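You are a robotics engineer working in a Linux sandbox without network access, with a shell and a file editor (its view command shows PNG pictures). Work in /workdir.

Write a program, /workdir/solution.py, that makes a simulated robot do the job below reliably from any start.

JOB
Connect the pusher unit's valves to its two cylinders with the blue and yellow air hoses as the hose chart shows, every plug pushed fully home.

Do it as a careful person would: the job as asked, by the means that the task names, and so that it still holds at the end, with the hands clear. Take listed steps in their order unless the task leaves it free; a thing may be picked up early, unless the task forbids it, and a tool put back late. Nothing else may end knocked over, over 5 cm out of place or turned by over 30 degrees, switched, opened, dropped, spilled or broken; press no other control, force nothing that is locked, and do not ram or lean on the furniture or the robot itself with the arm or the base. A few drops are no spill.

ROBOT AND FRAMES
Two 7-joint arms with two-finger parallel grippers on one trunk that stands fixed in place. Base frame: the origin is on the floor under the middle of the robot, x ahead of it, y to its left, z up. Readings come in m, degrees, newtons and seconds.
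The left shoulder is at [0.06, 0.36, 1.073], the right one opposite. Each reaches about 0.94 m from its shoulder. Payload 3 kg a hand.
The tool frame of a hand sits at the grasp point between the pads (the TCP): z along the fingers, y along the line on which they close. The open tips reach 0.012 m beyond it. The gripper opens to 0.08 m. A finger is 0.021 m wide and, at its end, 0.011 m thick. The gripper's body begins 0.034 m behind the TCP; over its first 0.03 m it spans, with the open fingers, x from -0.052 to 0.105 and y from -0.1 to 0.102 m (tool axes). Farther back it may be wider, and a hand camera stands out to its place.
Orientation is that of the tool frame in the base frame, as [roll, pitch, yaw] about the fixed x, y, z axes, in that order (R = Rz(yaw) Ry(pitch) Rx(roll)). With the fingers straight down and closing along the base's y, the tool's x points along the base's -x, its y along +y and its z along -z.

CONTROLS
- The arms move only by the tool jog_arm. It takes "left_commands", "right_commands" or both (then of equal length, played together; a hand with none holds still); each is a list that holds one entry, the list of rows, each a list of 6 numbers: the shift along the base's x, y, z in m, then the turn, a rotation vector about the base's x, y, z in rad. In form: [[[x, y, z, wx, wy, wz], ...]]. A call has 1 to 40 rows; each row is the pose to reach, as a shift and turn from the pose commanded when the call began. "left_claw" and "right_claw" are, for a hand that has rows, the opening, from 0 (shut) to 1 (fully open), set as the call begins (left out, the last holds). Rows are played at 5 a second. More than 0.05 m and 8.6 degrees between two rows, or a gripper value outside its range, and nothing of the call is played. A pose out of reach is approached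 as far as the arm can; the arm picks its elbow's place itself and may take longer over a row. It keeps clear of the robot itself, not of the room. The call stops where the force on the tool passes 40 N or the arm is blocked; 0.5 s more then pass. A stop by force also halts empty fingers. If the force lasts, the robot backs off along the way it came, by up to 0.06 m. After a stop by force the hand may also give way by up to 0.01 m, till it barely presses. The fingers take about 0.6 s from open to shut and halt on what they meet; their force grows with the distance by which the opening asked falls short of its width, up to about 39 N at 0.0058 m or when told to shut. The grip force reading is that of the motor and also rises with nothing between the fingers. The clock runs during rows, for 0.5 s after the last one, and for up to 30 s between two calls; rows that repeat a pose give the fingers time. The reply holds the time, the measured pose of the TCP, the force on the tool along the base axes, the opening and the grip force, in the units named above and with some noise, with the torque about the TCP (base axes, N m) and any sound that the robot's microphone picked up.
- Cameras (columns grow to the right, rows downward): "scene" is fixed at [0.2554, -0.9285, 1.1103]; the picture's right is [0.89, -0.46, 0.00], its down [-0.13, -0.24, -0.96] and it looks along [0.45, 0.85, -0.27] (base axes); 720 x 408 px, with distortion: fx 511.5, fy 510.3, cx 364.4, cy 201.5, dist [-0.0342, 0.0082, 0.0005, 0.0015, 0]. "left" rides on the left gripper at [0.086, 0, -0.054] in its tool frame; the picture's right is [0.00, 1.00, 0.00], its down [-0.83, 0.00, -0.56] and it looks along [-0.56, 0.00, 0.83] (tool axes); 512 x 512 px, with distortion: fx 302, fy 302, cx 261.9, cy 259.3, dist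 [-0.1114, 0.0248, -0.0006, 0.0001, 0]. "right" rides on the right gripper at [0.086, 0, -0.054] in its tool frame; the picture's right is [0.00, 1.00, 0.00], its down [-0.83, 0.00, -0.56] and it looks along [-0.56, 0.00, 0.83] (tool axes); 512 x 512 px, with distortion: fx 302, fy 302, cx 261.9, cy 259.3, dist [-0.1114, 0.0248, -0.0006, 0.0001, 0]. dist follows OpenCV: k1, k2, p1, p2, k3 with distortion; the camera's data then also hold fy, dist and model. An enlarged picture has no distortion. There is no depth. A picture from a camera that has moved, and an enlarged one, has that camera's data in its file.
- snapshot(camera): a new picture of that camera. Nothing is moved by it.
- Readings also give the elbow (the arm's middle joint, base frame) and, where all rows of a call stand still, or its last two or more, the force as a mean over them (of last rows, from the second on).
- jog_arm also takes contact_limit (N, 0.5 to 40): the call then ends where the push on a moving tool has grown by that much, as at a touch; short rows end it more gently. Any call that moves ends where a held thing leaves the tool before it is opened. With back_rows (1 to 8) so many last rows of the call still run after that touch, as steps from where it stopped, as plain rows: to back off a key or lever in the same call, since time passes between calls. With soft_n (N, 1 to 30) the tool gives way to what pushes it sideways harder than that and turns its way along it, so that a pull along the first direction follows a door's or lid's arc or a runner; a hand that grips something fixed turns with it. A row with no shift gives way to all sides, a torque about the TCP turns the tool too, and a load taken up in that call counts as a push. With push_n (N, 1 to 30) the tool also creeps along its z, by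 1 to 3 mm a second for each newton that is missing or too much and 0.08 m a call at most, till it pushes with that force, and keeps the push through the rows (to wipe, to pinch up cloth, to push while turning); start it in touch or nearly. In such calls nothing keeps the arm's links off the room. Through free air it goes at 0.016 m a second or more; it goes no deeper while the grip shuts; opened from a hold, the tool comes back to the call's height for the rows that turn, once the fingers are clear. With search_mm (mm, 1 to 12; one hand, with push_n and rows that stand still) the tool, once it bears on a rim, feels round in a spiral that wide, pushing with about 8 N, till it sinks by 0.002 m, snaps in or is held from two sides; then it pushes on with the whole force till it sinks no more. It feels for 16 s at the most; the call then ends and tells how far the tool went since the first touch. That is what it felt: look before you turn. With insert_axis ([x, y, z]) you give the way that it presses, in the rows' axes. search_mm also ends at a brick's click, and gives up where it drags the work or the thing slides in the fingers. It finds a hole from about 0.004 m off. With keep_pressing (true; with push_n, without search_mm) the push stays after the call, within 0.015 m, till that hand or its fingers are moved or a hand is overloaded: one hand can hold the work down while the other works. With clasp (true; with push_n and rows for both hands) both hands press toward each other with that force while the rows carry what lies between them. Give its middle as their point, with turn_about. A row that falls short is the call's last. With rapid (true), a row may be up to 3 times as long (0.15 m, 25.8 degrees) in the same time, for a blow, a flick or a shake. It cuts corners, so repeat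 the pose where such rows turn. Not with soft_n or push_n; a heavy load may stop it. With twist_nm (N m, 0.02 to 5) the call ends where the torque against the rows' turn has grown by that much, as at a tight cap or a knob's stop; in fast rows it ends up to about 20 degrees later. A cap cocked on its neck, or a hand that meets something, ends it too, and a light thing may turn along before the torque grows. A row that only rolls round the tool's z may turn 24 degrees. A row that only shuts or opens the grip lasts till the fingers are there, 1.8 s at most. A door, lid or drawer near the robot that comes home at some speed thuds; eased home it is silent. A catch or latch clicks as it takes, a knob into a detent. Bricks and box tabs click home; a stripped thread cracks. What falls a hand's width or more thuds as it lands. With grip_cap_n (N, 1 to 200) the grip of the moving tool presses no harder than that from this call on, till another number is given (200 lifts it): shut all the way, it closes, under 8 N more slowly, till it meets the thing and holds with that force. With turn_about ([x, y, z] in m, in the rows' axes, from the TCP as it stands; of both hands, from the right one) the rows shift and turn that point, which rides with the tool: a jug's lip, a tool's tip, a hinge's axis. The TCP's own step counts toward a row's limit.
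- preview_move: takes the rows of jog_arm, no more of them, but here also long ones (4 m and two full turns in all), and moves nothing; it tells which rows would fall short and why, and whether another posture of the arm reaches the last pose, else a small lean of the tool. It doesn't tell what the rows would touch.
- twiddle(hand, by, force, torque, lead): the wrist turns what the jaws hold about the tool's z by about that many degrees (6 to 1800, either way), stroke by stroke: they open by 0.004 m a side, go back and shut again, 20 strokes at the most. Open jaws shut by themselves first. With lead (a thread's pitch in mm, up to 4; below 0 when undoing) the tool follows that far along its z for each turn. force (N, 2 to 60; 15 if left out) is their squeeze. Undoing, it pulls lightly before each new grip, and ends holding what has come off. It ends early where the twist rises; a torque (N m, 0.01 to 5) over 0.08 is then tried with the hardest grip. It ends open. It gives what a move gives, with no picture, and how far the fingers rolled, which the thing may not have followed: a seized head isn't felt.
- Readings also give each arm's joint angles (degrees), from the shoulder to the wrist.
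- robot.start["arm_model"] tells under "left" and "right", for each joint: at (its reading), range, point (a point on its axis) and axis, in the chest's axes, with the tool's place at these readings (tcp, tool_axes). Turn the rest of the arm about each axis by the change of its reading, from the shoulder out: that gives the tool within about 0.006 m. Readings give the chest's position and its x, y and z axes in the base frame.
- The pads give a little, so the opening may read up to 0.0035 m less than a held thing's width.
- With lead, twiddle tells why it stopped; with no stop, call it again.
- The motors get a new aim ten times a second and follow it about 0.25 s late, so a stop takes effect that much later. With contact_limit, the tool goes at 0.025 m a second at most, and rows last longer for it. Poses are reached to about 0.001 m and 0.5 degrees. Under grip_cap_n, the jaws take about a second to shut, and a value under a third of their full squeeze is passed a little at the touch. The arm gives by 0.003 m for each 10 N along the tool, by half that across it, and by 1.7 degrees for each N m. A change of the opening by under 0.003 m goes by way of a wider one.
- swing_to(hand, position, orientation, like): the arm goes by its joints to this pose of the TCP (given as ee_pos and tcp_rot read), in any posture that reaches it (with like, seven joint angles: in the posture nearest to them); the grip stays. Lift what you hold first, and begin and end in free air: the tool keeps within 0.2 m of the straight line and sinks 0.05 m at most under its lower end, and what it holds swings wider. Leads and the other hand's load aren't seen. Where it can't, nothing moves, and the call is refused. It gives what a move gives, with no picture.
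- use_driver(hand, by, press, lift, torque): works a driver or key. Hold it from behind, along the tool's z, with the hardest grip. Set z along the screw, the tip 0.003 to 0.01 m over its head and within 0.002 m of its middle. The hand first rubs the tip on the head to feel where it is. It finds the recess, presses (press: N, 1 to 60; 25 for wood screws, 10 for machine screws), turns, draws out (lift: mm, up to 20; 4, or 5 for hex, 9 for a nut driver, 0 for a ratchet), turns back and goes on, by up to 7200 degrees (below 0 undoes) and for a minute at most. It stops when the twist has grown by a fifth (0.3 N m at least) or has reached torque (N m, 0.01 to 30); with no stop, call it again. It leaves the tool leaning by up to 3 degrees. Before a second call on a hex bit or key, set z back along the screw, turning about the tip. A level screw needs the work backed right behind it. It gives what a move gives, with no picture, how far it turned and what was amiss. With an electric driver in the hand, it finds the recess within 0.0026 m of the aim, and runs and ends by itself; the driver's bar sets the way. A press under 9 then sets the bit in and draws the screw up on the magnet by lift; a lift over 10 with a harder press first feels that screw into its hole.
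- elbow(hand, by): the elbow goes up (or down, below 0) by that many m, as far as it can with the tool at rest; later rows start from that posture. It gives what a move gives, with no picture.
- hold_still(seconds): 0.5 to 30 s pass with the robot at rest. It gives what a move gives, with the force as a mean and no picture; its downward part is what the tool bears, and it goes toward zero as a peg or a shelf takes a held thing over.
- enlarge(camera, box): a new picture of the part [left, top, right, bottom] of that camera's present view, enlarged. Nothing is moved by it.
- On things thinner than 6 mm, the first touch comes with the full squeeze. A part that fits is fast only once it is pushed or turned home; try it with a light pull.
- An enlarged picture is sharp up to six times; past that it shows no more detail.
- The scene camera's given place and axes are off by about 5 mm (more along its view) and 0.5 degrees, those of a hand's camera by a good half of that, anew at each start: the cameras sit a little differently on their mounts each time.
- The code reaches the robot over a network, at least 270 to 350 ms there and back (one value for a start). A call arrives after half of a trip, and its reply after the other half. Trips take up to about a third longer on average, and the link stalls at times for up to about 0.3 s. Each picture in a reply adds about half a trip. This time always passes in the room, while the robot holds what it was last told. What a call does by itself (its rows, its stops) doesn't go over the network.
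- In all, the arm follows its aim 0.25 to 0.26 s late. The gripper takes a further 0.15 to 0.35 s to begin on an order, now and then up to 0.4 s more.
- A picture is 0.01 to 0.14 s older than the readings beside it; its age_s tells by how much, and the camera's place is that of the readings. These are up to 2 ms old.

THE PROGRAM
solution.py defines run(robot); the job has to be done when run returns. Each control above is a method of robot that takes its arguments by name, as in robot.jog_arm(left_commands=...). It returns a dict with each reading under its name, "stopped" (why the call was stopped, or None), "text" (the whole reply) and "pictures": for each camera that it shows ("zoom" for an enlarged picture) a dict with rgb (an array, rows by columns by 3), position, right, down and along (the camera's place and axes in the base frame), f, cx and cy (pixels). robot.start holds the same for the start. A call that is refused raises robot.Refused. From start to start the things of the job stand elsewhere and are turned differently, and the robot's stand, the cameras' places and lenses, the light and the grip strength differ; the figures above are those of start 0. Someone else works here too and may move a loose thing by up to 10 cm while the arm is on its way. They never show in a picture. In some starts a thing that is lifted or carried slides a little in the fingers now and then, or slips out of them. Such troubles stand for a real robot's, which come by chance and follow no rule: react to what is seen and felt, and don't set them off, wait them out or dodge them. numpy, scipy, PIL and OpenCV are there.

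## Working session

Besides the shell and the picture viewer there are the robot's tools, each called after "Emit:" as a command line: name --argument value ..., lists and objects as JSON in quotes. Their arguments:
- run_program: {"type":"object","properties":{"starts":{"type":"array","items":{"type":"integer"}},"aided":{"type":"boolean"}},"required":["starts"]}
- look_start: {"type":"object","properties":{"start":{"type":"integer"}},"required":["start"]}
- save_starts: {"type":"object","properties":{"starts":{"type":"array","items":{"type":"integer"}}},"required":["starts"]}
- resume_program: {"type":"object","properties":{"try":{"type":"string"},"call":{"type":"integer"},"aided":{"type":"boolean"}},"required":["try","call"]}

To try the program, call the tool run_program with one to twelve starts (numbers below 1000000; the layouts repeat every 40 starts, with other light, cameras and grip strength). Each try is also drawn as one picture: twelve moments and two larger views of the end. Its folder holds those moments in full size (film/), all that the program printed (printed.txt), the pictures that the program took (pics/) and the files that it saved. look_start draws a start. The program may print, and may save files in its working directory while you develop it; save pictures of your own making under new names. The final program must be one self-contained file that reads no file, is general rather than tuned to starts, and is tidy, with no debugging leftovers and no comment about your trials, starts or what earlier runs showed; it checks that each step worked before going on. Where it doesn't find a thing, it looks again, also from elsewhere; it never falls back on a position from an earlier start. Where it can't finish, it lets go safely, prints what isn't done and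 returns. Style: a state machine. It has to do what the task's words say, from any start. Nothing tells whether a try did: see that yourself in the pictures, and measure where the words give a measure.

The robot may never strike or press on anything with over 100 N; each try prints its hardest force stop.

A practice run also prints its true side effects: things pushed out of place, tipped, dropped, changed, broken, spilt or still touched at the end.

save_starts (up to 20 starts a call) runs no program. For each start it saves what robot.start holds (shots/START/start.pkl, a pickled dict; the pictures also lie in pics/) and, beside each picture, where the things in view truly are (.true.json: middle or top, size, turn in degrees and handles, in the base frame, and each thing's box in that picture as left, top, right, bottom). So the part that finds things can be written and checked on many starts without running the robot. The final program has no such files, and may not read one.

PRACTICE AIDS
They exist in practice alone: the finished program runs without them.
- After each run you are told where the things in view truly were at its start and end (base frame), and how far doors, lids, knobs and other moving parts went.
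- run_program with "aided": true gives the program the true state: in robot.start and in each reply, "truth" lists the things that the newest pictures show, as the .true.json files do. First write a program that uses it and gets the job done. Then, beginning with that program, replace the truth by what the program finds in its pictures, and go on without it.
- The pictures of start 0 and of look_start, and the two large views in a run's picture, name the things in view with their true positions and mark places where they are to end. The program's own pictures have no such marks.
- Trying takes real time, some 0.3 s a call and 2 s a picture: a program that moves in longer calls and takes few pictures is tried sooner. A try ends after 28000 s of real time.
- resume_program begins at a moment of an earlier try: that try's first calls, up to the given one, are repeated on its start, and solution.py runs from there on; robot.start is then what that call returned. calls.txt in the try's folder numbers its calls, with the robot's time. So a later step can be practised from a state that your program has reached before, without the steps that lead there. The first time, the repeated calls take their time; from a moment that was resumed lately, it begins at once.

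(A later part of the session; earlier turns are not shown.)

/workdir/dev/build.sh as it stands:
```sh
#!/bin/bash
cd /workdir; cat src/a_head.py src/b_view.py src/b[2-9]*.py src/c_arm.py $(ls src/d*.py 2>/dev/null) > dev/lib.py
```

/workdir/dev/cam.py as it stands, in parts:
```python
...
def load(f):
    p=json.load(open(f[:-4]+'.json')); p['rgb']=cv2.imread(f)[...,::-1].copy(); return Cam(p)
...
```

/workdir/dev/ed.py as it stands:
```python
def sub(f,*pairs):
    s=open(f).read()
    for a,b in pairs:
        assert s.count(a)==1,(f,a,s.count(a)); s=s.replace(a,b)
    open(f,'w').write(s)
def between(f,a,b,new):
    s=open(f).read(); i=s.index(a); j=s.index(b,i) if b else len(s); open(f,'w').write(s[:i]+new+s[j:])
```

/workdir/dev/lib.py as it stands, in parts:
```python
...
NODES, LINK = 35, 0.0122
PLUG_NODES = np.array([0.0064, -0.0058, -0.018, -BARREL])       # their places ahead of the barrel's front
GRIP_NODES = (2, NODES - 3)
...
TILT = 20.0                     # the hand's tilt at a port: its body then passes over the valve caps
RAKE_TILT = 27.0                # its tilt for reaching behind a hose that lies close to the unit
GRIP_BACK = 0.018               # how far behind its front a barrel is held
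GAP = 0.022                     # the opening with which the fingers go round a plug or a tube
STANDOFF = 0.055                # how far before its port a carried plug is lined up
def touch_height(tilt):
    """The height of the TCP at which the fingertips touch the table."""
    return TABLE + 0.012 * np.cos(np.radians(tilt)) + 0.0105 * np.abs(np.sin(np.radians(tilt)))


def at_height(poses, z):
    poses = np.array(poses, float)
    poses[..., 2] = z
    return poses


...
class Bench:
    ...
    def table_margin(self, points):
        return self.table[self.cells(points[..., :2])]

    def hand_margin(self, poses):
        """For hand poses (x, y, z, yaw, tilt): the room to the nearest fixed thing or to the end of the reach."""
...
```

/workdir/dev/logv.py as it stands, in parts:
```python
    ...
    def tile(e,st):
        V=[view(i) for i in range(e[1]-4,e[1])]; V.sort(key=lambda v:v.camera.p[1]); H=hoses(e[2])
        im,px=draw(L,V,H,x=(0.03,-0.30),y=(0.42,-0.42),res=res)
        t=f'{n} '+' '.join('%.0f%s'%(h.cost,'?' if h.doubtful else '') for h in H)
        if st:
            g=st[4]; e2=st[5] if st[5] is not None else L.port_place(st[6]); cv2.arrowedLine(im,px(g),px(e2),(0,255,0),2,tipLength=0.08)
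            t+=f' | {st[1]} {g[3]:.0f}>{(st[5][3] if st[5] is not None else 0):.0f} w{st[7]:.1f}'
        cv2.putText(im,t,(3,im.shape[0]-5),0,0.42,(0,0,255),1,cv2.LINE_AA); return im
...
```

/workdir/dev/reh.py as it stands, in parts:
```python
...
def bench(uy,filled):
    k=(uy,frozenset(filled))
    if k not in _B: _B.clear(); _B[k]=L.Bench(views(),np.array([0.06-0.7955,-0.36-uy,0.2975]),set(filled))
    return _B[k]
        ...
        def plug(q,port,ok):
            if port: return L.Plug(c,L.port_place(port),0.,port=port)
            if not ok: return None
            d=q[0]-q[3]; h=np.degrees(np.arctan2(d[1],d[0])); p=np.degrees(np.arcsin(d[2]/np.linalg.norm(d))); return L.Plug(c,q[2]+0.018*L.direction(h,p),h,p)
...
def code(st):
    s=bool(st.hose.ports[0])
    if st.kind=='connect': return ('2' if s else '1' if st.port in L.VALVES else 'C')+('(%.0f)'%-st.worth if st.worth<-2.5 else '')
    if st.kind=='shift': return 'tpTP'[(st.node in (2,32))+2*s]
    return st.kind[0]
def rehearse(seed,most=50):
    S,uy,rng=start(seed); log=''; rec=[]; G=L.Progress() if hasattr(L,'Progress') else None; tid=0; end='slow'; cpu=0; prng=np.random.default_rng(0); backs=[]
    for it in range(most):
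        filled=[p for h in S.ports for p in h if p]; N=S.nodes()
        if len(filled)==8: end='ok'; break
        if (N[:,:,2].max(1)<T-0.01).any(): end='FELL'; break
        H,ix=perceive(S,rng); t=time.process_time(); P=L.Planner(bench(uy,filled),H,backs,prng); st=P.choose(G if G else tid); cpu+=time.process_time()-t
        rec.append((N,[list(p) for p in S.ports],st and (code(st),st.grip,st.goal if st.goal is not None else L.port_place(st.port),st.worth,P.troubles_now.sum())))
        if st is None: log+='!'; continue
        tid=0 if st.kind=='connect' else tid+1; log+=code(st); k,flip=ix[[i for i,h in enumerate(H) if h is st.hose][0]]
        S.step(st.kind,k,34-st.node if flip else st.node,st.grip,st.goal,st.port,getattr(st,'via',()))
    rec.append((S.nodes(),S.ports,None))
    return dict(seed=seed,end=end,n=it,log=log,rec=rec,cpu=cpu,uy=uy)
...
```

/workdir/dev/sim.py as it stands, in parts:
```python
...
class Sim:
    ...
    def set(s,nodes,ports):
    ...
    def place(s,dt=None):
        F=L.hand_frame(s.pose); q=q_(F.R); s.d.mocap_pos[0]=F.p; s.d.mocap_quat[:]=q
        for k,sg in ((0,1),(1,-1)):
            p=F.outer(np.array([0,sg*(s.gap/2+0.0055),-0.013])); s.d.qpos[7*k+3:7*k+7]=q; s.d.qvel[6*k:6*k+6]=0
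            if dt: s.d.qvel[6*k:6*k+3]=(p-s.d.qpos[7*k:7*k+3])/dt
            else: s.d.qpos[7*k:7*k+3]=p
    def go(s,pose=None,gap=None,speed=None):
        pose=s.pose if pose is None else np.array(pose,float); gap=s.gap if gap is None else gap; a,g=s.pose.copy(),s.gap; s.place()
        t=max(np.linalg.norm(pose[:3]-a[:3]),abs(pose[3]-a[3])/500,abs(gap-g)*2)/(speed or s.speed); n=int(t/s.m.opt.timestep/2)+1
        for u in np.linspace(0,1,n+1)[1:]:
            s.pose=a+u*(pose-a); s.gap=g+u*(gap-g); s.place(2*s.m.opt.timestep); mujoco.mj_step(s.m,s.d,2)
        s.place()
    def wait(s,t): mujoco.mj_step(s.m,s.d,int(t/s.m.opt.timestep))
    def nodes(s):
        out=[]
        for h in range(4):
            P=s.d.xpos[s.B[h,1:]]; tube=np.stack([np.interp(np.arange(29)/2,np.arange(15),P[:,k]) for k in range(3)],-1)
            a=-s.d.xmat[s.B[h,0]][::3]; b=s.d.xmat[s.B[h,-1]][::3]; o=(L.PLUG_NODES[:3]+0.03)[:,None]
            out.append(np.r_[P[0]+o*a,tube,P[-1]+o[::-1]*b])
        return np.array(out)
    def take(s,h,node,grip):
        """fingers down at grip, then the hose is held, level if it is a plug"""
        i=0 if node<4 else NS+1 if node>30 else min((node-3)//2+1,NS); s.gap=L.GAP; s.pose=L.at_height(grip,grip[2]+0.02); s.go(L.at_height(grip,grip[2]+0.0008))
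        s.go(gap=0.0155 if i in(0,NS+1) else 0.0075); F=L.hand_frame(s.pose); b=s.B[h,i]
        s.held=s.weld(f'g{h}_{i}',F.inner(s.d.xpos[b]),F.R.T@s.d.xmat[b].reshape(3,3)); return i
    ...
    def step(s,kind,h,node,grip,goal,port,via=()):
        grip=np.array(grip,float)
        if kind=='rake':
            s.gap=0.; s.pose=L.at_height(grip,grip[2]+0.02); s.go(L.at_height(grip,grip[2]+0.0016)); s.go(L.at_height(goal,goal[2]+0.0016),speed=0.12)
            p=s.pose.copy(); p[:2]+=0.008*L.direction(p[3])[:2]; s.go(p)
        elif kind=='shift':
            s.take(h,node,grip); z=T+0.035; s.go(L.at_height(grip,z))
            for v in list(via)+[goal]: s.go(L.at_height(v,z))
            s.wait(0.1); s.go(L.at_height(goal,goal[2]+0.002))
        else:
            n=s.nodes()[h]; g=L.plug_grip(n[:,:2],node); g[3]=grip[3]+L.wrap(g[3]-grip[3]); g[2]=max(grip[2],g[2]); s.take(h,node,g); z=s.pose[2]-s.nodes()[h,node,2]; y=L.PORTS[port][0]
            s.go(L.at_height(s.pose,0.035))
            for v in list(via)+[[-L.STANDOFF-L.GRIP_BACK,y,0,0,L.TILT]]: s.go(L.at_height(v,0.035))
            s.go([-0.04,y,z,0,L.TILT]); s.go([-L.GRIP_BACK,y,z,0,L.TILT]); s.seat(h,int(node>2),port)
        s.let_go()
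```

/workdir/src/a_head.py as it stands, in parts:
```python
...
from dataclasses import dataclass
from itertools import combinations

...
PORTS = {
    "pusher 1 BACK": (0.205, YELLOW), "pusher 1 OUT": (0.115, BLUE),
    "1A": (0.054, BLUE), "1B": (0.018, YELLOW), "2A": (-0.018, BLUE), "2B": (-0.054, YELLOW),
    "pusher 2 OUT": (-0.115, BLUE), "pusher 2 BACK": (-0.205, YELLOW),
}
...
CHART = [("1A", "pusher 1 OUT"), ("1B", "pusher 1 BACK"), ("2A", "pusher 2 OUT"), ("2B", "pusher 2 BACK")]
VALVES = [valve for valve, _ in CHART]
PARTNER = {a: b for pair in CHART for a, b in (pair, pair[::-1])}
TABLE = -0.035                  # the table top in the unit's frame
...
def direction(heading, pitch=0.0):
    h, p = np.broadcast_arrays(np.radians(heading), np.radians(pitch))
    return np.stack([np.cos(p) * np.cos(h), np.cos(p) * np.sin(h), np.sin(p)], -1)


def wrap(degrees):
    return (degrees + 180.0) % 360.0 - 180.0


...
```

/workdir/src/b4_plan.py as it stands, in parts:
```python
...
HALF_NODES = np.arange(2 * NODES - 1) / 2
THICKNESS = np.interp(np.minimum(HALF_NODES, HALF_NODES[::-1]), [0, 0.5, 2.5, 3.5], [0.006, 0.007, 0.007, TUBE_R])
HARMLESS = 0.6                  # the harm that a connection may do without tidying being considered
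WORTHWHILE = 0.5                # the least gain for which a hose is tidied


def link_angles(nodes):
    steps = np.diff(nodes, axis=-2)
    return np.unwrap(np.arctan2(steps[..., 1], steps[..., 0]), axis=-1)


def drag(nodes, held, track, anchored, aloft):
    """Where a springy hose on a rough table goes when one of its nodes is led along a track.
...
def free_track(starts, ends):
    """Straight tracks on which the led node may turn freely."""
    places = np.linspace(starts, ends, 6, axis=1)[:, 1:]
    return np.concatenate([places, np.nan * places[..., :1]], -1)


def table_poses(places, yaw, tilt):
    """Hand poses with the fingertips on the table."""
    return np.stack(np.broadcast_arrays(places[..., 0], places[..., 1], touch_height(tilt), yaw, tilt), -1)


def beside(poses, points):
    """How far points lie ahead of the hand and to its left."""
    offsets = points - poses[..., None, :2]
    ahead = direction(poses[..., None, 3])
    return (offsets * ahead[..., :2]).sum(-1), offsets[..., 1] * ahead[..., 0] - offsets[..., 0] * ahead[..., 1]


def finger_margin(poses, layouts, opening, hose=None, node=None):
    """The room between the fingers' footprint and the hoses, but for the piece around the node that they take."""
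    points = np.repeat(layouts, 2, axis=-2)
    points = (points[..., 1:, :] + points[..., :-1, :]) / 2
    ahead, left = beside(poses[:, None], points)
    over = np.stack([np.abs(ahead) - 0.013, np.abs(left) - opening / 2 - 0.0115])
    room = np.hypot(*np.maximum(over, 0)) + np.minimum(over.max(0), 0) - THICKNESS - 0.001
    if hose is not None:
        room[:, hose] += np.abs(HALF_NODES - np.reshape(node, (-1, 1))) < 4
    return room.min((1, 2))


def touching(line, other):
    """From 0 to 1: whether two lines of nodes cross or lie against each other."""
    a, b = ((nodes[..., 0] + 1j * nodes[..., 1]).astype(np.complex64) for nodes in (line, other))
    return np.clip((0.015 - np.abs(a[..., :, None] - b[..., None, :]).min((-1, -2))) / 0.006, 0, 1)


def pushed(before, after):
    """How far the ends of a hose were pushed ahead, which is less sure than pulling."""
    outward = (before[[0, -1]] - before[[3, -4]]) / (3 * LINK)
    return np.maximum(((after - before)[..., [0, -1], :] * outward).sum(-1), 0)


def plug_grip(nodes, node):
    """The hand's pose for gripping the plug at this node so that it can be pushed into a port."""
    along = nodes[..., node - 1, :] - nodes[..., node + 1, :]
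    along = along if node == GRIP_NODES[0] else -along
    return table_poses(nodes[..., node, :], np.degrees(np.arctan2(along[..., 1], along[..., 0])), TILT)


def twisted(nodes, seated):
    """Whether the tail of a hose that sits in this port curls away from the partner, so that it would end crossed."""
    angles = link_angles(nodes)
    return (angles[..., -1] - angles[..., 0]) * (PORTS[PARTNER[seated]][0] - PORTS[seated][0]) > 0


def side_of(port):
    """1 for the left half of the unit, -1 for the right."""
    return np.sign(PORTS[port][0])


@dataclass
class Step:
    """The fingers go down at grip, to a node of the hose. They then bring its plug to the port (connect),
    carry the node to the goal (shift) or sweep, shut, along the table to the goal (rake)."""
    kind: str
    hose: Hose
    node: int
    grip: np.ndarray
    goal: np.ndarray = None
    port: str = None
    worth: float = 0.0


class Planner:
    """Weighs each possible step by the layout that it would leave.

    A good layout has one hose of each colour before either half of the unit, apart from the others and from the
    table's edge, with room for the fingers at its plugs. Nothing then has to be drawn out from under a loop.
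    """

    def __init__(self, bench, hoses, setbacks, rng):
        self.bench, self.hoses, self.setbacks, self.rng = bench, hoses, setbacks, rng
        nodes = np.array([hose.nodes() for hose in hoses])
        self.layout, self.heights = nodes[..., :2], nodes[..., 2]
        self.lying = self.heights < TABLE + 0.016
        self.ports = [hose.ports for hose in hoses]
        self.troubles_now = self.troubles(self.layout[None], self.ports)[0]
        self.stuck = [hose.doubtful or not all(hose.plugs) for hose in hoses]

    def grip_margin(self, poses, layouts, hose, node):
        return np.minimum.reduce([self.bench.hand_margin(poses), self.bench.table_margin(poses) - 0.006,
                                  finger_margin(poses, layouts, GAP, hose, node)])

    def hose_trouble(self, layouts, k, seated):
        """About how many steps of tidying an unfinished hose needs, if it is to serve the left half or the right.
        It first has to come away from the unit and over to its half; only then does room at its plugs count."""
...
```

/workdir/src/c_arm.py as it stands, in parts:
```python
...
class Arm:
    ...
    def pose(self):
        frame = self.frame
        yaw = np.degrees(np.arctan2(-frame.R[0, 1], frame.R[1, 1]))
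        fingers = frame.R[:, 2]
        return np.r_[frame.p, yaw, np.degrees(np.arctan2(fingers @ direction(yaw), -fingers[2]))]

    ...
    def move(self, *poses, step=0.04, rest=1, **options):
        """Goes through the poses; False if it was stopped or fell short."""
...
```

```bash
cd /workdir && export OMP_NUM_THREADS=1; python3 - <<'E'
import sys; sys.path.insert(0,'dev')
from ed import *
f='src/b4_plan.py'
between(f,"def finger_margin(","def touching(",'''def halved(values):
    """Values at the nodes of each hose, with those half way between them put in."""
    doubled = np.repeat(values, 2, axis=-2)
    return (doubled[..., 1:, :] + doubled[..., :-1, :]) / 2


''')
between(f,"def side_of(",None,'''def side_of(port):
    """1 for the left half of the unit, -1 for the right."""
    return np.sign(PORTS[port][0])


def carried(line, node, port, seated):
    """Where a hose lies when the plug at this node has been carried straight to the port."""
    grip, y = plug_grip(line, node), PORTS[port][0]
    track = np.linspace([*grip[:2], 0], [-STANDOFF - GRIP_BACK, y, -grip[3]], 9)[1:]
    return drag(line, np.array([node]), np.r_[track, [[-GRIP_BACK, y, -grip[3]]]][None], seated, 14)[0]


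def laying_way(grip, valve, lane):
    """Hand poses that lift a hose by one plug till it hangs free, swing it over to the valve's half of the unit
    and lay it down along a lane, with its tail outward."""
    side, arc = side_of(valve), np.linspace(0, np.pi / 2, 10)
    laying = np.stack(np.broadcast_arrays(lane + 0.013, PORTS[valve][0] + 0.2 * side * (1 - np.sin(arc)),
                                          0.05 + (HANG - 0.05) * np.cos(arc), -84 * side,
                                          np.linspace(-TILT, TILT, len(arc))), -1)
    top = np.array([np.clip(grip[0], -0.17, -0.12), np.clip(grip[1], -0.3, 0.22 if grip[3] > 0 else 0.08),
                    HANG, grip[3], TILT])
    middle = (top + laying[0]) / 2
    middle[[0, 1, 4]] = middle[0] + 0.06 * direction(middle[3])[0], min(middle[1], 0.1), TILT
    return np.r_[[at_height(grip, 0.035), top, middle], laying]


@lru_cache(None)
def laid(valve, lane):
    """Where a hose lies that has been laid down along this lane and plugged into the valve."""
    outward = LINK * (np.arange(NODES) - GRIP_NODES[0]) * side_of(valve)
    return carried(np.c_[np.full(NODES, lane), PORTS[valve][0] + outward], GRIP_NODES[0], valve, False)


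@lru_cache(None)
def loop(port):
    """Where the finished hose from this port to its partner lies."""
    half = (PORTS[PARTNER[port]][0] - PORTS[port][0]) / 2
    run = np.clip((np.arange(NODES - 1) - (NODES - 2) / 2) * LINK / (0.04 + 1.2 * abs(half)), -1, 1)
    steps = direction(180 - np.sign(half) * 90 * (1 + np.sin(run * np.pi / 2)))[:, :2]
    line = np.r_[[[0, 0]], np.cumsum(LINK * steps, axis=0)]
    return line * [1, 2 * half / line[-1, 1]] + [PLUG_NODES[0], PORTS[port][0]]


def short_of(margin, enough, width):
    """From 0 to 1: whether the margin is less than enough."""
    return 0.5 - 0.5 * np.tanh((margin - enough) / width)


@dataclass
class Step:
    """The fingers go down at grip, to a node of the hose. They then bring its plug to the port (connect), by way of
    the poses in via if it has to be laid out anew, carry the node to the goal (shift) or sweep, shut, along the
    table to the goal (rake)."""
    kind: str
    hose: Hose
    node: int
    grip: np.ndarray
    goal: np.ndarray = None
    port: str = None
    via: np.ndarray = ()
    worth: float = 0.0


class Planner:
    """Weighs each possible step by the layout that it would leave.

    In a good layout each unfinished hose lies well back from the table's edge and has a plug that the fingers can
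    get at, and will still get at when the other hoses are in place.
    """

    def __init__(self, bench, hoses, setbacks, tidied, rng):
        self.bench, self.hoses, self.setbacks, self.tidied, self.rng = bench, hoses, setbacks, tidied, rng
        nodes = np.array([hose.nodes() for hose in hoses])
        self.layout, self.heights = nodes[..., :2], nodes[..., 2]
        self.tops = halved(nodes)[..., 2] + THICKNESS - TABLE
        self.lying = self.heights < TABLE + 0.016
        self.ports = [hose.ports for hose in hoses]
        self.troubles_now = self.troubles(self.layout[None], self.ports)[0]
        self.stuck = [hose.doubtful or not all(hose.plugs) for hose in hoses]

    def finger_rooms(self, poses, layouts, opening, hose=None, node=None):
        """The room between the fingers' footprint and each piece of hose, but for the piece that they take."""
        ahead, left = beside(poses[:, None], halved(layouts))
        over = np.stack([np.abs(ahead) - 0.013, np.abs(left) - opening / 2 - 0.0115])
        room = np.hypot(*np.maximum(over, 0)) + np.minimum(over.max(0), 0) - THICKNESS - 0.001
        if hose is not None:
            room[:, hose] += np.abs(HALF_NODES - np.reshape(node, (-1, 1))) < 4
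        return room

    def finger_margin(self, poses, *where):
        """The least of that room, among the pieces that the fingertips don't pass over."""
        tips = poses[:, 2] - touch_height(poses[:, 4])
        return (self.finger_rooms(poses, *where) + (self.tops < tips[:, None, None] + 0.003)).min((1, 2))

    def reach_margin(self, poses):
        return np.minimum(self.bench.hand_margin(poses), self.bench.table_margin(poses) - 0.006)

    def plug_trouble(self, layouts, k, node):
        """About how many steps of tidying it takes till this plug can be gripped."""
        grip = plug_grip(layouts[:, k], node)
        reach = self.reach_margin(grip)
        rooms = self.finger_rooms(grip, layouts, GAP, k, node)
        tall = self.tops > OVER_TUBES + 0.003
        return (short_of(reach, 0.001, 0.006) + np.clip(-10 * reach, 0, 1.5)
                + 0.7 * short_of(rooms.min((1, 2)), 0.002, 0.007) + 0.5 * short_of(rooms[:, tall].min(1), 0.002, 0.007))

    def hose_trouble(self, layouts, k, seated, to_come):
        """The like for a whole hose, of which one plug will do; to_come: the loops that may cover it later."""
        nodes = layouts[:, k]
        if seated:
            plugs = self.plug_trouble(layouts, k, GRIP_NODES[1]) + 1.5 * twisted(nodes, seated)
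        else:
            gaps = np.linalg.norm(nodes[:, GRIP_NODES, None] - to_come, axis=-1).min(-1, initial=1).T
            inside = (np.abs(nodes[:, GRIP_NODES, 1].T) < 0.2) & (nodes[:, GRIP_NODES, 0].T > -0.16) & (len(to_come) > 0)
            each = [self.plug_trouble(layouts, k, node) for node in GRIP_NODES]
            each = np.array(each) + 0.6 * np.maximum(short_of(gaps, 0.03, 0.015), inside)
            plugs = 0.92 * each.min(0) + 0.08 * np.minimum(each.max(0), 2)
        brink = np.maximum(self.bench.edge + 0.04 - nodes[..., 0].min(1), 0) / 0.03
        astray = 6 * np.maximum(0.005 - self.bench.table_margin(nodes[:, 4 * bool(seated):]), 0).sum(1)
        return plugs + astray + brink * np.minimum(brink, 2) * (0.4 if seated else 1.0)

    def troubles(self, layouts, ports):
        troubles = np.zeros(layouts.shape[:2])
        done = {port for ends in ports if all(ends) for port in ends}
        to_come = [loop(valve) for valve in VALVES if valve not in done]
        to_come = np.reshape(to_come if len(to_come) > 1 else [], (-1, 2))[::2]
        for k, ends in enumerate(ports):
            if not all(ends):
                troubles[:, k] = self.hose_trouble(layouts, k, ends[0], to_come)
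        return troubles

    def repeats(self, steps, kind, poses):
        """How many of these steps were of this kind and began near these poses."""
        return sum((np.linalg.norm(poses[..., :2] - step.grip[:2], axis=-1) < 0.015) * 1.0
                   for step in steps if step.kind == kind) + np.zeros(poses.shape[:-1])

    def connections(self):
        filled = self.bench.filled
        for k, hose in enumerate(self.hoses):
            seated = hose.ports[0]
            if seated:
                ports = [] if hose.doubtful or PARTNER[seated] in filled else [PARTNER[seated]]
            else:
                ports = [pair[0] for pair in CHART if PORTS[pair[0]][1] == hose.colour and not filled & set(pair)]
            for end, node in enumerate(GRIP_NODES):
                if not hose.plugs[end] or hose.ports[end] or not ports:
                    continue
                grip = plug_grip(self.layout[k], node)
                if not self.lying[k, node] or self.repeats(self.setbacks, "connect", grip) > 1:
                    self.stuck[k] = True
                elif min(self.reach_margin(grip), self.finger_margin(grip[None], self.layout[None], GAP, k, node)) > 0:
                    for port in ports:
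                        yield from self.ways_to(port, k, node, grip)

    def ways_to(self, port, k, node, grip):
        """Ways to bring this plug to the port: straight there or, with a loose hose, laid out along some lane."""
        hose, line = self.hoses[k], self.layout[k]
        seated = hose.ports[0]
        layout, ports = self.layout.copy(), list(self.ports)
        layout[k], ports[k] = loop(port), (port, PARTNER[port])
        troubles = self.troubles(layout[None], ports)[0]
        harm = (np.maximum(troubles - self.troubles_now, 0).sum() + (0.1 if seated else 0.25) * troubles.sum()
                + 0.5 * self.repeats(self.setbacks, "connect", grip))
        weights = [chance * (0.3 if all(other.ports) else 1.0) for _, other, chance in hose.burdens]
        nodes = carried(line, node, port, bool(seated))
        near = [seated or abs(at - node) < 22 for at, _, _ in hose.burdens]
        direct = harm + np.sum(weights * np.where(near, 1.5, 0.4)) + 4 * pushed(line, nodes)[int(node == GRIP_NODES[0])]
        if seated:
            yield Step("connect", hose, node, grip, port=port, worth=-direct - 1.5 * twisted(line, seated))
            return
        layouts = np.repeat(self.layout[None], len(LANES) + 1, 0)
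        layouts[:, k] = [nodes if node == GRIP_NODES[0] else nodes[::-1]] + [laid(port, lane) for lane in LANES]
        tails = self.hose_trouble(layouts, k, port, ())
        yield Step("connect", hose, node, grip, port=port, worth=-direct - 0.7 * tails[0])
        tails = np.convolve(tails[1:], [0.15, 0.22, 0.26, 0.22, 0.15], "valid")
        via = laying_way(grip, port, LANES[2 + tails.argmin()])
        if self.bench.hand_margin(via[1:]).min() > -0.01:
            yield Step("connect", hose, node, grip, port=port, via=via, worth=-harm - sum(weights) - 0.7 * tails.min() - 0.1)

    def weigh(self, kind, k, nodes, grips, goals, layouts, risk, doubt):
        """These ways to tidy as steps, each with its gain. k and nodes tell where each one takes hold; a hose
        may end farther out than foreseen, by the share doubt of its way."""
        moved = np.linalg.norm(layouts - self.layout, axis=-1)
        anchors = np.array([bool(ends[0]) for ends in self.ports])
        kink = np.degrees(np.abs(np.diff(link_angles(layouts) - link_angles(self.layout), axis=-1))).max((1, 2))
        freed = np.clip(moved[:, self.stuck][..., GRIP_NODES].max((1, 2), initial=0) / 0.05, 0, 1)
        unsure = np.reshape(doubt, (-1, 1, 1)) * np.minimum(moved, 0.08)
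        overhang = np.minimum(self.bench.edge + 0.02 + unsure - layouts[..., 0], unsure).max(2)
        risk = (risk + 0.5 * self.repeats(self.setbacks, kind, grips) + 0.15 * self.repeats(self.tidied, kind, grips)
                + 0.03 * np.maximum(kink - 12, 0) + 300 * moved[:, anchors, :4].max((1, 2), initial=0)
                + 0.5 * np.linalg.norm(goals[:, :2] - grips[:, :2], axis=1) + np.abs(goals[:, 3] - grips[:, 3]) / 400
                + (np.where(anchors, 18, 60) * np.maximum(overhang, 0)).sum(1))
        worth = (self.troubles_now - self.troubles(layouts, self.ports)).sum(1) + 0.8 * freed - risk
        return [Step(kind, self.hoses[k[i]], nodes[i], grips[i], goals[i], worth=worth[i]) for i in range(len(k))]

    def search(self, try_out, trials, spread):
        """The steps that come of these trials, and of more trials scattered round the best of them."""
        trials, steps = try_out(trials, 300)
        if not steps:
            return []
        best = trials[np.argsort([-step.worth for step in steps])[:8]]
        trials = np.tile(best, (100, 1))
        return steps + try_out(trials + spread * self.rng.standard_normal(trials.shape), 120)[1]

    def holds(self, k):
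        """The nodes of a hose that can be gripped, with the hand's poses there; its plugs come up more often.
        A plug is thick enough to be gripped with the fingertips above the tubes around it."""
        hose, line = self.hoses[k], self.layout[k]
        last = NODES - 6 if all(hose.plugs) else min(len(hose.path) // 2, NODES - 6)
        holds = [(node, 0.0, 0.0) for node in range(min(18, last - 4) if hose.ports[0] else 6, last)]
        holds += [(node, tilt, tips) for node, plug in zip(GRIP_NODES, hose.plugs) if plug and not plug.port
                  for tilt in (0.0, TILT) for tips in (0.0, OVER_TUBES)] * 8
        nodes, tilts, tips = np.repeat(np.reshape(holds, (-1, 3)), 2, axis=0).T
        nodes = nodes.astype(int)
        along = line[nodes + 1] - line[nodes - 1]
        yaws = wrap(np.degrees(np.arctan2(along[:, 1], along[:, 0])) + 180 * (np.arange(len(nodes)) % 2))
        grips = table_poses(line[nodes], yaws, tilts)
        grips[:, 2] += np.maximum(tips, self.heights[k, nodes] - TABLE - 0.008)
        room = np.minimum(self.reach_margin(grips), self.finger_margin(grips, self.layout[None], GAP, k, nodes))
        usable = room > np.where(np.isin(nodes, GRIP_NODES), 0, 0.002)
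        return nodes[usable], grips[usable]

    def shifts(self, k):
        """Ways to carry a plug or a piece of tube of hose k to another place. A trial is a hold and a move.
        The hand turns as the hose would by itself, since a hose that is turned by force swings far. The tail of a
        hose that is plugged in has to end well to one side, or it springs out over the table's edge."""
        line, seated = self.layout[k], self.ports[k][0]
        hold_nodes, hold_grips = self.holds(k)

        def try_out(trials, count):
            nodes, grips = hold_nodes[trials[:, 0].astype(int)], hold_grips[trials[:, 0].astype(int)]
            places = grips[:, :2] + trials[:, 1:]
            good = ((self.bench.table_margin(places) > 0.03) & (places[:, 0] > self.bench.edge + 0.035)
                    & (np.linalg.norm(trials[:, 1:], axis=1) > 0.015))
            if seated:
                good &= np.linalg.norm(places - line[3], axis=1) < 0.92 * LINK * (nodes - 3)
                good &= np.abs(places[:, 1] - line[0, 1]) > 0.23 - LINK * (GRIP_NODES[1] - nodes) * 0.8
            trials, nodes, grips, places = (values[good][:count] for values in (trials, nodes, grips, places))
            if not len(trials):
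                return trials, []
            layouts = np.repeat(self.layout[None], len(nodes), 0)
            layouts[:, k] = drag(line, nodes, free_track(grips[:, :2], places), bool(seated), 7)
            swings = (link_angles(layouts[:, k]) - link_angles(line))[np.arange(len(nodes)), nodes]
            goals = table_poses(places, grips[:, 3] + wrap(np.degrees(swings)), grips[:, 4])
            by_plug = np.isin(nodes, GRIP_NODES)
            goals[:, 2] += OVER_TUBES * (by_plug & (grips[:, 2] > goals[:, 2] + 0.002))
            nearer = (np.linalg.norm(grips[:, None, :2] - line[[0, -1]], axis=-1)
                      - np.linalg.norm(places[:, None] - line[[0, -1]], axis=-1)) * [not seated, 1]
            lengths = np.c_[nodes, NODES - 1 - nodes] / NODES
            risk = (9 * (np.maximum(nearer, pushed(line, layouts[:, k])) * lengths ** 2).sum(1) + 0.5 * ~by_plug
                    + 15 * (grips[:, 2] - touch_height(grips[:, 4])))
            if seated:
                risk += 25 * np.maximum(0.23 - np.abs(layouts[:, k, GRIP_NODES[1], 1] - line[0, 1]), 0)
            way = np.linspace(grips[:, :2], places, 20, axis=1)
            above = {id(other): chance for _, other, chance in self.hoses[k].burdens}
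            for j, other in enumerate(self.hoses):
                if j != k:
                    risk += (0.2 * bool(other.ports[0]) + 0.7 * above.get(id(other), 0)) * touching(way, self.layout[j])
            good = (self.bench.hand_margin(goals) > 0.002) & (self.finger_margin(goals, layouts, GAP, k, nodes) > 0.002)
            steps = self.weigh("shift", np.full(len(nodes), k), nodes, grips, goals, layouts, risk,
                               np.where(by_plug, 0.25, 0.5))
            return trials[good], [step for step, usable in zip(steps, good) if usable]

        if not len(hold_nodes):
            return []
        moves = np.array([(0.04, 0.04), (0.07, 0.14)] * 1500) * self.rng.standard_normal((3000, 2))
        return self.search(try_out, np.c_[self.rng.integers(len(hold_nodes), size=len(moves)), moves], (0, 0.012, 0.025))

    def rakes(self):
        """Ways to sweep what lies before the shut fingers toward the robot. A trial is a hose, its node,
        how far beyond that the fingers come down, their yaw and the length of the sweep."""
        traced = np.array([NODES if all(hose.plugs) else len(hose.path) // 2 for hose in self.hoses])

        def try_out(trials, count):
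            k, nodes = trials[:, 0].astype(int), np.clip(trials[:, 1], 4, NODES - 5).astype(int)
            beyond, yaws, lengths = trials[:, 2:].T
            ahead = direction(yaws)[:, :2]
            places = self.layout[k, nodes] + beyond[:, None] * ahead
            grips = table_poses(places, yaws, np.where(places[:, 0] > -0.06, RAKE_TILT, TILT))
            goals = table_poses(grips[:, :2] - lengths[:, None] * ahead, yaws, TILT)
            good = (self.lying[k, nodes] & (nodes < traced[k]) & (goals[:, 0] > self.bench.edge + 0.08)
                    & (beyond > 0) & (lengths > beyond + 0.01))
            good[good] = self.finger_margin(grips[good], self.layout[None], 0.0) > -0.005
            good[good] = self.bench.hand_margin(np.linspace(grips[good], goals[good], 6)).min(0) > 0
            trials, k, nodes, grips, goals, lengths = (values[good][:count]
                                                       for values in (trials, k, nodes, grips, goals, lengths))
            if not len(trials):
                return trials, []
            layouts = np.repeat(self.layout[None], len(k), 0)
            risk = 30 * np.maximum(0.002 - self.finger_margin(grips, self.layout[None], 0.0), 0)
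            for j, line in enumerate(self.layout):
                ahead, left = beside(grips, line)
                depth = np.where((np.abs(left) < 0.0125) & (ahead < 0), ahead + lengths[:, None] + 0.009, -1)
                hit = np.flatnonzero(depth.max(1) > 0)
                if all(self.ports[j]):
                    risk[hit] += 1.5
                elif len(hit):
                    held = depth[hit].argmax(1)
                    ends = line[held] - depth[hit, held, None] * direction(grips[hit, 3])[:, :2]
                    layouts[hit, j] = drag(line, held, free_track(line[held], ends), bool(self.ports[j][0]), 0)
                    risk[hit] += np.where((held > 3) & (held < NODES - 4) & self.lying[j, held], 0.1, 1.5)
            return trials, self.weigh("rake", k, nodes, grips, goals, layouts, risk, 0.25)

        hoses = self.rng.choice([k for k, ends in enumerate(self.ports) if not all(ends)], 3000)
        sweeps = self.rng.uniform((4, 0.011, -35, 0.04), (NODES - 4, 0.026, 35, 0.16), (len(hoses), 4))
        sweeps[::2, 2] *= 0.1
        return self.search(try_out, np.c_[hoses, sweeps], (0, 2, 0.002, 5, 0.015))

    def choose(self):
        """Connects where that does no harm, else tidies; the longer it has tidied, the more a step has to gain."""
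        connect = max(self.connections(), key=lambda step: step.worth, default=None)
        if connect and -connect.worth < HARMLESS:
            return connect
        tidying = [step for k, ends in enumerate(self.ports) if not all(ends) for step in self.shifts(k)]
        tidy = max(tidying + self.rakes(), key=lambda step: step.worth, default=None)
        if not (connect and tidy):
            return connect or tidy
        return tidy if tidy.worth > WORTHWHILE + 0.01 * len(self.tidied) ** 2 + max(0.2 * connect.worth, -0.5) else connect
''')
sub(f,("WORTHWHILE = 0.5                # the least gain for which a hose is tidied\n",
'''WORTHWHILE = 0.45               # the least gain for which a hose is tidied
OVER_TUBES = 0.0048             # how much higher the fingertips are held to pass over a lying tube
HANG = 0.35                     # the height from which a hose that is held by one plug hangs clear of the table
LANES = -0.10 - 0.01 * np.arange(13)    # the distances from the unit at which a hose may be laid out
'''))
sub('src/a_head.py',("from itertools import combinations","from functools import lru_cache\nfrom itertools import combinations"))
sub('dev/reh.py',("G=L.Progress() if hasattr(L,'Progress') else None; tid=0;","tid=[];"),("H,backs,prng); st=P.choose(G if G else tid)","H,backs,tid,prng); st=P.choose()"),
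("tid=0 if st.kind=='connect' else tid+1","tid=[] if st.kind=='connect' else tid+[st]"),
("'1' if st.port in L.VALVES else 'C')+('(%.0f)'%-st.worth if st.worth<-2.5","'L' if len(st.via) else '1')+('(%.0f)'%-st.worth if st.worth<-1.5"),
("getattr(st,'via',())","st.via"))
sub('dev/sim.py',("            for v in list(via)+[[-L.STANDOFF-L.GRIP_BACK,y,0,0,L.TILT]]: s.go(L.at_height(v,0.035))\n",
"            for j,v in enumerate(via):\n                s.go(v,speed=0.25)\n                if j in(1,3): s.calm()\n            s.go([-L.STANDOFF-L.GRIP_BACK,y,0.035,0,L.TILT])\n"),
("    def nodes(s):","    def calm(s):\n        for _ in range(60): s.wait(0.015); s.d.qvel[12:]*=0.9\n    def nodes(s):"))
E
bash dev/build.sh; cat > /tmp/a.py <<'E'
import sys; sys.path.insert(0,'/workdir/dev')
from reh import *
np.set_printoptions(precision=0,suppress=True,linewidth=200)
D=pickle.load(open('dev/steps.pkl','rb'))
for v in L.VALVES:
    Y=[b[::1 if p[0]==v else -1,:2] for d in D for p,b,g in zip(d['ports'],d['before'],d['good']) if g and set(p)=={v,L.PARTNER[v]}]
    print(v,len(Y),(1000*np.median(Y,0)[3:18:2].T).round().tolist()); print('     ',(1000*L.loop(v)[3:18:2].T).round().tolist())
for lane in (-0.12,-0.17,-0.2): print(lane,(1000*L.laid('1A',lane)[[3,8,12,16,20,24,28,31,34]]).round().tolist())
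def line(x,y0,y1): return np.c_[np.full(35,x),np.linspace(y0,y1,35),np.full(35,T+0.007)]
for lane in (-0.12,-0.17,-0.2):
    S=Sim(lam=0.1,plug=4.5,mu=0.35); S.set([line(-0.15,0.3,-0.115)]+[line(0.3+0.03*i,0,0.415) for i in range(3)],[(None,None)]*4); S.wait(0.1)
    g=L.plug_grip(S.nodes()[0,:,:2],2); t=time.time(); S.step('connect',0,2,g,None,'1A',L.laying_way(g,'1A',lane)); print(lane,(1000*S.nodes()[0,[3,8,12,16,20,24,28,31,34],:2]).round().tolist(),time.time()-t)
E
python3 /tmp/a.py
```

```text
1A 117 [[-30.0, -54.0, -78.0, -101.0, -125.0, -147.0, -167.0, -176.0], [54.0, 52.0, 49.0, 45.0, 45.0, 50.0, 64.0, 85.0]]
      [[-30.0, -55.0, -79.0, -103.0, -128.0, -152.0, -173.0, -182.0], [54.0, 54.0, 54.0, 54.0, 54.0, 56.0, 66.0, 84.0]]
1B 133 [[-30.0, -54.0, -77.0, -99.0, -118.0, -134.0, -143.0, -147.0], [18.0, 19.0, 23.0, 33.0, 47.0, 65.0, 87.0, 111.0]]
      [[-30.0, -55.0, -79.0, -103.0, -126.0, -145.0, -159.0, -163.0], [18.0, 18.0, 19.0, 24.0, 35.0, 54.0, 81.0, 112.0]]
2A 30 [[-30.0, -54.0, -78.0, -102.0, -125.0, -147.0, -163.0, -170.0], [-18.0, -17.0, -15.0, -15.0, -18.0, -27.0, -43.0, -67.0]]
      [[-30.0, -55.0, -79.0, -103.0, -128.0, -151.0, -170.0, -177.0], [-18.0, -18.0, -18.0, -18.0, -19.0, -26.0, -42.0, -66.0]]
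2B 118 [[-30.0, -54.0, -78.0, -101.0, -122.0, -140.0, -154.0, -158.0], [-54.0, -55.0, -57.0, -62.0, -71.0, -86.0, -106.0, -130.0]]
      [[-30.0, -55.0, -79.0, -103.0, -127.0, -148.0, -163.0, -169.0], [-54.0, -54.0, -54.0, -56.0, -62.0, -77.0, -101.0, -129.0]]
-0.12 [[-30.0, 54.0], [-85.0, 78.0], [-116.0, 116.0], [-135.0, 161.0], [-145.0, 208.0], [-148.0, 257.0], [-145.0, 306.0], [-142.0, 342.0], [-138.0, 379.0]]
-0.17 [[-30.0, 54.0], [-86.0, 76.0], [-120.0, 111.0], [-145.0, 153.0], [-162.0, 199.0], [-173.0, 246.0], [-179.0, 295.0], [-183.0, 331.0], [-186.0, 368.0]]
-0.2 [[-30.0, 54.0], [-87.0, 75.0], [-123.0, 108.0], [-150.0, 148.0], [-171.0, 192.0], [-187.0, 238.0], [-199.0, 285.0], [-207.0, 321.0], [-214.0, 357.0]]
-0.12 [[-30.0, 54.0], [-85.0, 74.0], [-116.0, 110.0], [-131.0, 155.0], [-131.0, 204.0], [-120.0, 251.0], [-102.0, 296.0], [-85.0, 329.0], [-68.0, 361.0]] 4.1770100593566895
-0.17 [[-30.0, 54.0], [-85.0, 76.0], [-115.0, 111.0], [-133.0, 156.0], [-139.0, 204.0], [-137.0, 253.0], [-130.0, 301.0], [-122.0, 337.0], [-115.0, 373.0]] 4.168420076370239
-0.2 [[-30.0, 54.0], [-85.0, 75.0], [-117.0, 110.0], [-137.0, 153.0], [-149.0, 201.0], [-154.0, 249.0], [-154.0, 298.0], [-153.0, 335.0], [-152.0, 371.0]] 4.042170524597168
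```

```bash
cd /workdir && export OMP_NUM_THREADS=1; cat > /tmp/a.py <<'E'
import sys; sys.path.insert(0,'/workdir/dev')
from reh import *
def line(x,y0,y1): return np.c_[np.full(35,x),np.linspace(y0,y1,35),np.full(35,T+0.007)]
for yaw,sp,off in ((-84,0.25,0.013),(-84,0.08,0.013),(-90,0.25,0),(-90,0.08,0)):
    S=Sim(lam=0.1,plug=4.5,mu=0.35); S.set([line(-0.15,0.3,-0.115)]+[line(0.3+0.03*i,0,0.415) for i in range(3)],[(None,None)]*4); S.wait(0.1)
    g=L.plug_grip(S.nodes()[0,:,:2],2); W=L.laying_way(g,'1A',-0.17); W[3:,3]=yaw; W[3:,0]=-0.17+off; S.take(0,2,g); out=[]
    for j,v in enumerate(W):
        S.go(v,speed=0.25 if j<4 else sp)
        if j in (1,3): S.calm(); S.calm()
        if j in(3,5,7,9,12): out.append((1000*S.nodes()[0,-1]).round().tolist())
    S.go([-0.073,0.054,0.035,0,20],speed=sp);  out.append((1000*S.nodes()[0,-1]).round().tolist()); S.go([-0.018,0.054,0.009,0,20],speed=sp);  out.append((1000*S.nodes()[0,-1]).round().tolist()); print(yaw,sp,out)
E
python3 /tmp/a.py
```

```text
-84 0.25 [[-167.0, 349.0, 13.0], [-166.0, 331.0, -2.0], [-166.0, 261.0, -29.0], [-173.0, 267.0, -30.0], [-128.0, 340.0, -27.0], [-130.0, 381.0, -27.0], [-143.0, 373.0, -27.0]]
-84 0.08 [[-167.0, 349.0, 13.0], [-167.0, 264.0, -13.0], [-168.0, 269.0, -28.0], [-167.0, 277.0, -28.0], [-65.0, 385.0, -27.0], [-90.0, 375.0, -27.0], [-100.0, 368.0, -27.0]]
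-90 0.25 [[-170.0, 349.0, 13.0], [-170.0, 332.0, -2.0], [-170.0, 262.0, -29.0], [-170.0, 270.0, -29.0], [-173.0, 275.0, -30.0], [-294.0, 98.0, -213.0], [-302.0, -114.0, -127.0]]
-90 0.08 [[-170.0, 349.0, 13.0], [-170.0, 265.0, -14.0], [-170.0, 269.0, -28.0], [-170.0, 272.0, -29.0], [-179.0, 428.0, -28.0], [-213.0, 374.0, -27.0], [-211.0, 355.0, -27.0]]
```

```bash
cd /workdir && export OMP_NUM_THREADS=1; cat > /tmp/a.py <<'E'
import sys,copy; sys.path.insert(0,'/workdir/dev')
from reh import *
def line(x,y0,y1): return np.c_[np.full(35,x),np.linspace(y0,y1,35),np.full(35,T+0.007)]
def way(lane,travel,yend,z0,yaw0=84,pw=2):
    a=np.linspace(0,np.pi/2,10); u=a/a[-1]
    return np.stack(np.broadcast_arrays(lane+0.125*np.cos(np.radians(yaw0))+0*u,0.054+0.2-travel*np.sin(a),0.04+(z0-0.04)*np.cos(a),-yaw0+(yaw0-yend)*u**pw,-20+40*u),-1)
V=eval(sys.argv[1])
res={v:[] for v in V}
for kw in (dict(lam=0.1,plug=4.5,mu=0.35),dict(lam=0.09,plug=4.5,mu=0.45)):
  for lane in (-0.14,-0.19):
    S=Sim(**kw); S.set([line(-0.15,0.3,-0.115)]+[line(0.3+0.03*i,0,0.415) for i in range(3)],[(None,None)]*4); S.wait(0.1)
    g=L.plug_grip(S.nodes()[0,:,:2],2); W=L.laying_way(g,'1A',lane); S.take(0,2,g)
    for j,v in enumerate(W[:4]): S.go(v,speed=0.25)
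    for _ in range(4): S.calm()
    print(kw,(1000*(S.nodes()[0,-1]-S.pose[:3])).round())
    d0=copy.copy(S.d); p0=S.pose.copy()
    for v in V:
        S.d=copy.copy(d0); S.pose=p0.copy(); W=way(lane,*v)
        for q in W: S.go(q,speed=0.12)
        a=S.nodes()[0,-3]; S.go([-0.073,0.054,0.035,0,20],speed=0.12); S.go([-0.018,0.054,0.009,0,20],speed=0.12); S.wait(0.3); b=S.nodes()[0,-3]
        res[v].append('%4.0f %3.0f >%4.0f %3.0f'%(1000*(a[0]-lane),1000*(a[1]-0.054),1000*(b[0]-lane),1000*(b[1]-0.054)))
for v in V: print(v,' | '.join(res[v]))
E
python3 /tmp/a.py "[(0.2,84,0.30),(0.25,84,0.30),(0.29,84,0.30),(0.25,84,0.28)]" > /tmp/o1 & python3 /tmp/a.py "[(0.2,40,0.30),(0.24,40,0.30),(0.24,60,0.29),(0.2,10,0.30)]" > /tmp/o2; wait; cat /tmp/o1; tail -4 /tmp/o2
```

```text
{'lam': 0.1, 'plug': 4.5, 'mu': 0.35} [ -10.   95. -337.]
{'lam': 0.1, 'plug': 4.5, 'mu': 0.35} [ -10.   95. -337.]
{'lam': 0.09, 'plug': 4.5, 'mu': 0.45} [  -9.   82. -343.]
{'lam': 0.09, 'plug': 4.5, 'mu': 0.45} [  -9.   82. -343.]
(0.2, 84, 0.3)   36 315 >  17 294 |   39 348 > -25 271 |   22 284 >   7 290 |   22 283 >  -4 284
(0.25, 84, 0.3)  -20 302 > -57 282 |  -20 302 > -18 275 |   17 275 >  10 279 |   17 275 >   5 277
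(0.29, 84, 0.3)   -8 262 > -33 283 |   -8 262 > -34 267 |   13 255 >  15 266 |   13 255 >  10 263
(0.25, 84, 0.28)  -19 302 > -57 282 |  -19 302 > -19 275 |   15 279 >   9 282 |   15 279 >   3 279
(0.2, 40, 0.3)    1 287 > -16 285 |    1 288 > -32 269 |    1 268 >  -7 270 |    0 267 > -15 269
(0.24, 40, 0.3)   -4 272 > -11 273 |   -4 272 > -18 269 |    1 262 >  -1 263 |    1 262 >  -6 262
(0.24, 60, 0.29)    5 281 >  -5 282 |    5 281 > -17 275 |    6 268 >   2 270 |    6 268 >  -4 269
(0.2, 10, 0.3)  -11 275 > -19 273 |  -11 275 > -29 268 |   -5 263 >  -8 263 |   -6 263 > -14 262
```

```bash
cd /workdir && export OMP_NUM_THREADS=1; python3 - <<'E'
import sys; sys.path.insert(0,'dev')
from ed import *
f='src/b4_plan.py'
between(f,"def carried(","@lru_cache(None)\ndef loop",'''def laying_way(grip, valve, lane):
    """Hand poses that lift a hose by one plug till it hangs free, swing it over to the valve's half of the unit
    and lay it down, with its other plug outward at the lane's distance from the unit."""
    side, share = side_of(valve), np.linspace(0, 1, 10)
    arc = share * np.pi / 2
    laying = np.stack([np.full_like(arc, lane + 0.015), PORTS[valve][0] + side * (0.2 - 0.235 * np.sin(arc)),
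                       0.04 + 0.26 * np.cos(arc), side * (36 * share ** 2 - 84), TILT * (2 * share - 1)], -1)
    top = np.array([np.clip(grip[0], -0.17, -0.12), np.clip(grip[1], -0.3, 0.22 if grip[3] > 0 else 0.08),
                    HANG, grip[3], TILT])
    middle = (top + at_height(laying[0], HANG)) / 2
    middle[[0, 1, 4]] = middle[0] + 0.06 * direction(middle[3])[0], min(middle[1], 0.1), TILT
    return np.r_[[at_height(grip, 0.035), top, middle, at_height(laying[0], HANG)], laying]


@lru_cache(None)
def laid(valve, lane):
    """Where a hose lies that has been laid down in this way and plugged in."""
    y, node = PORTS[valve][0], GRIP_NODES[1]
    line = np.c_[PLUG_NODES[0] - LINK * np.arange(NODES), np.full(NODES, y)]
    track = free_track(line[[node]], np.array([[lane, y + 0.275 * side_of(valve)]]))
    return drag(line, np.array([node]), track, True, NODES)[0]


''')
sub(f,("    return line * [1, 2 * half","    return line * [0.96, 2 * half"),
("        nodes = carried(line, node, port, bool(seated))\n",'''        track = np.linspace([*grip[:2], 0], [-STANDOFF - GRIP_BACK, PORTS[port][0], -grip[3]], 9)[1:]
        track = np.r_[track, [track[-1] + [STANDOFF, 0, 0]]]
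        nodes = drag(line, np.array([node]), track[None], bool(seated), 14)[0]
'''),
("LANES = -0.10 - 0.01 * np.arange(13)    # the distances from the unit at which a hose may be laid out","LANES = -0.11 - 0.01 * np.arange(12)    # the places in x at which the tail of a hanging hose may be laid down"))
sub('dev/sim.py',("s.go(v,speed=0.25)\n                if j in(1,3): s.calm()","s.go(v,speed=0.3 if j<4 else 0.15)\n                if j in(1,3): s.calm()"),("s.wait(0.015); s.d.qvel[12:]*=0.9","s.wait(0.015); s.d.qvel[12:]*=0.9"))
E
bash dev/build.sh; python3 -c "
import sys; sys.path.insert(0,'dev'); import lib as L
for lane in (-0.12,-0.17,-0.2): print(lane,(1000*L.laid('1A',lane)[[3,8,12,16,20,24,28,31,34]]).round().tolist())"; timeout 560 python3 dev/reh.py v1 0 12
```

```text
-0.12 [[-30.0, 54.0], [-89.0, 69.0], [-127.0, 99.0], [-151.0, 142.0], [-159.0, 189.0], [-154.0, 238.0], [-140.0, 284.0], [-125.0, 318.0], [-110.0, 351.0]]
-0.17 [[-30.0, 54.0], [-89.0, 69.0], [-128.0, 98.0], [-156.0, 138.0], [-172.0, 183.0], [-178.0, 232.0], [-176.0, 281.0], [-172.0, 317.0], [-167.0, 353.0]]
-0.2 [[-30.0, 54.0], [-88.0, 71.0], [-126.0, 101.0], [-155.0, 141.0], [-175.0, 185.0], [-188.0, 232.0], [-195.0, 280.0], [-199.0, 317.0], [-202.0, 353.0]]
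0 ok 12 rprL2pL2L2L(2)2
1 ok 10 rL2rL2L2L(2)2
2 ok 11 pprL2L2L2L2
3 ok 10 rL2L2pL2L(2)2
4 ok 11 rpL2L2pL(2)2L(2)2
5 ok 10 L212L2rrL2
6 ok 9 rL2L2L2L2
7 ok 11 prL2L2pL2L2
8 ok 10 L2L2ppL2L(2)2
9 ok 9 L2L2rL2L(2)2
10 ok 11 rL2L2rL2pL(2)2
11 ok 14 rL2L2rrppL2pL2
v1 ok 12 of 12 fell 0 steps 50/90/max [10.5 11.9 14. ] mean 10.7 plan cpu/step 1.4 t 407
```

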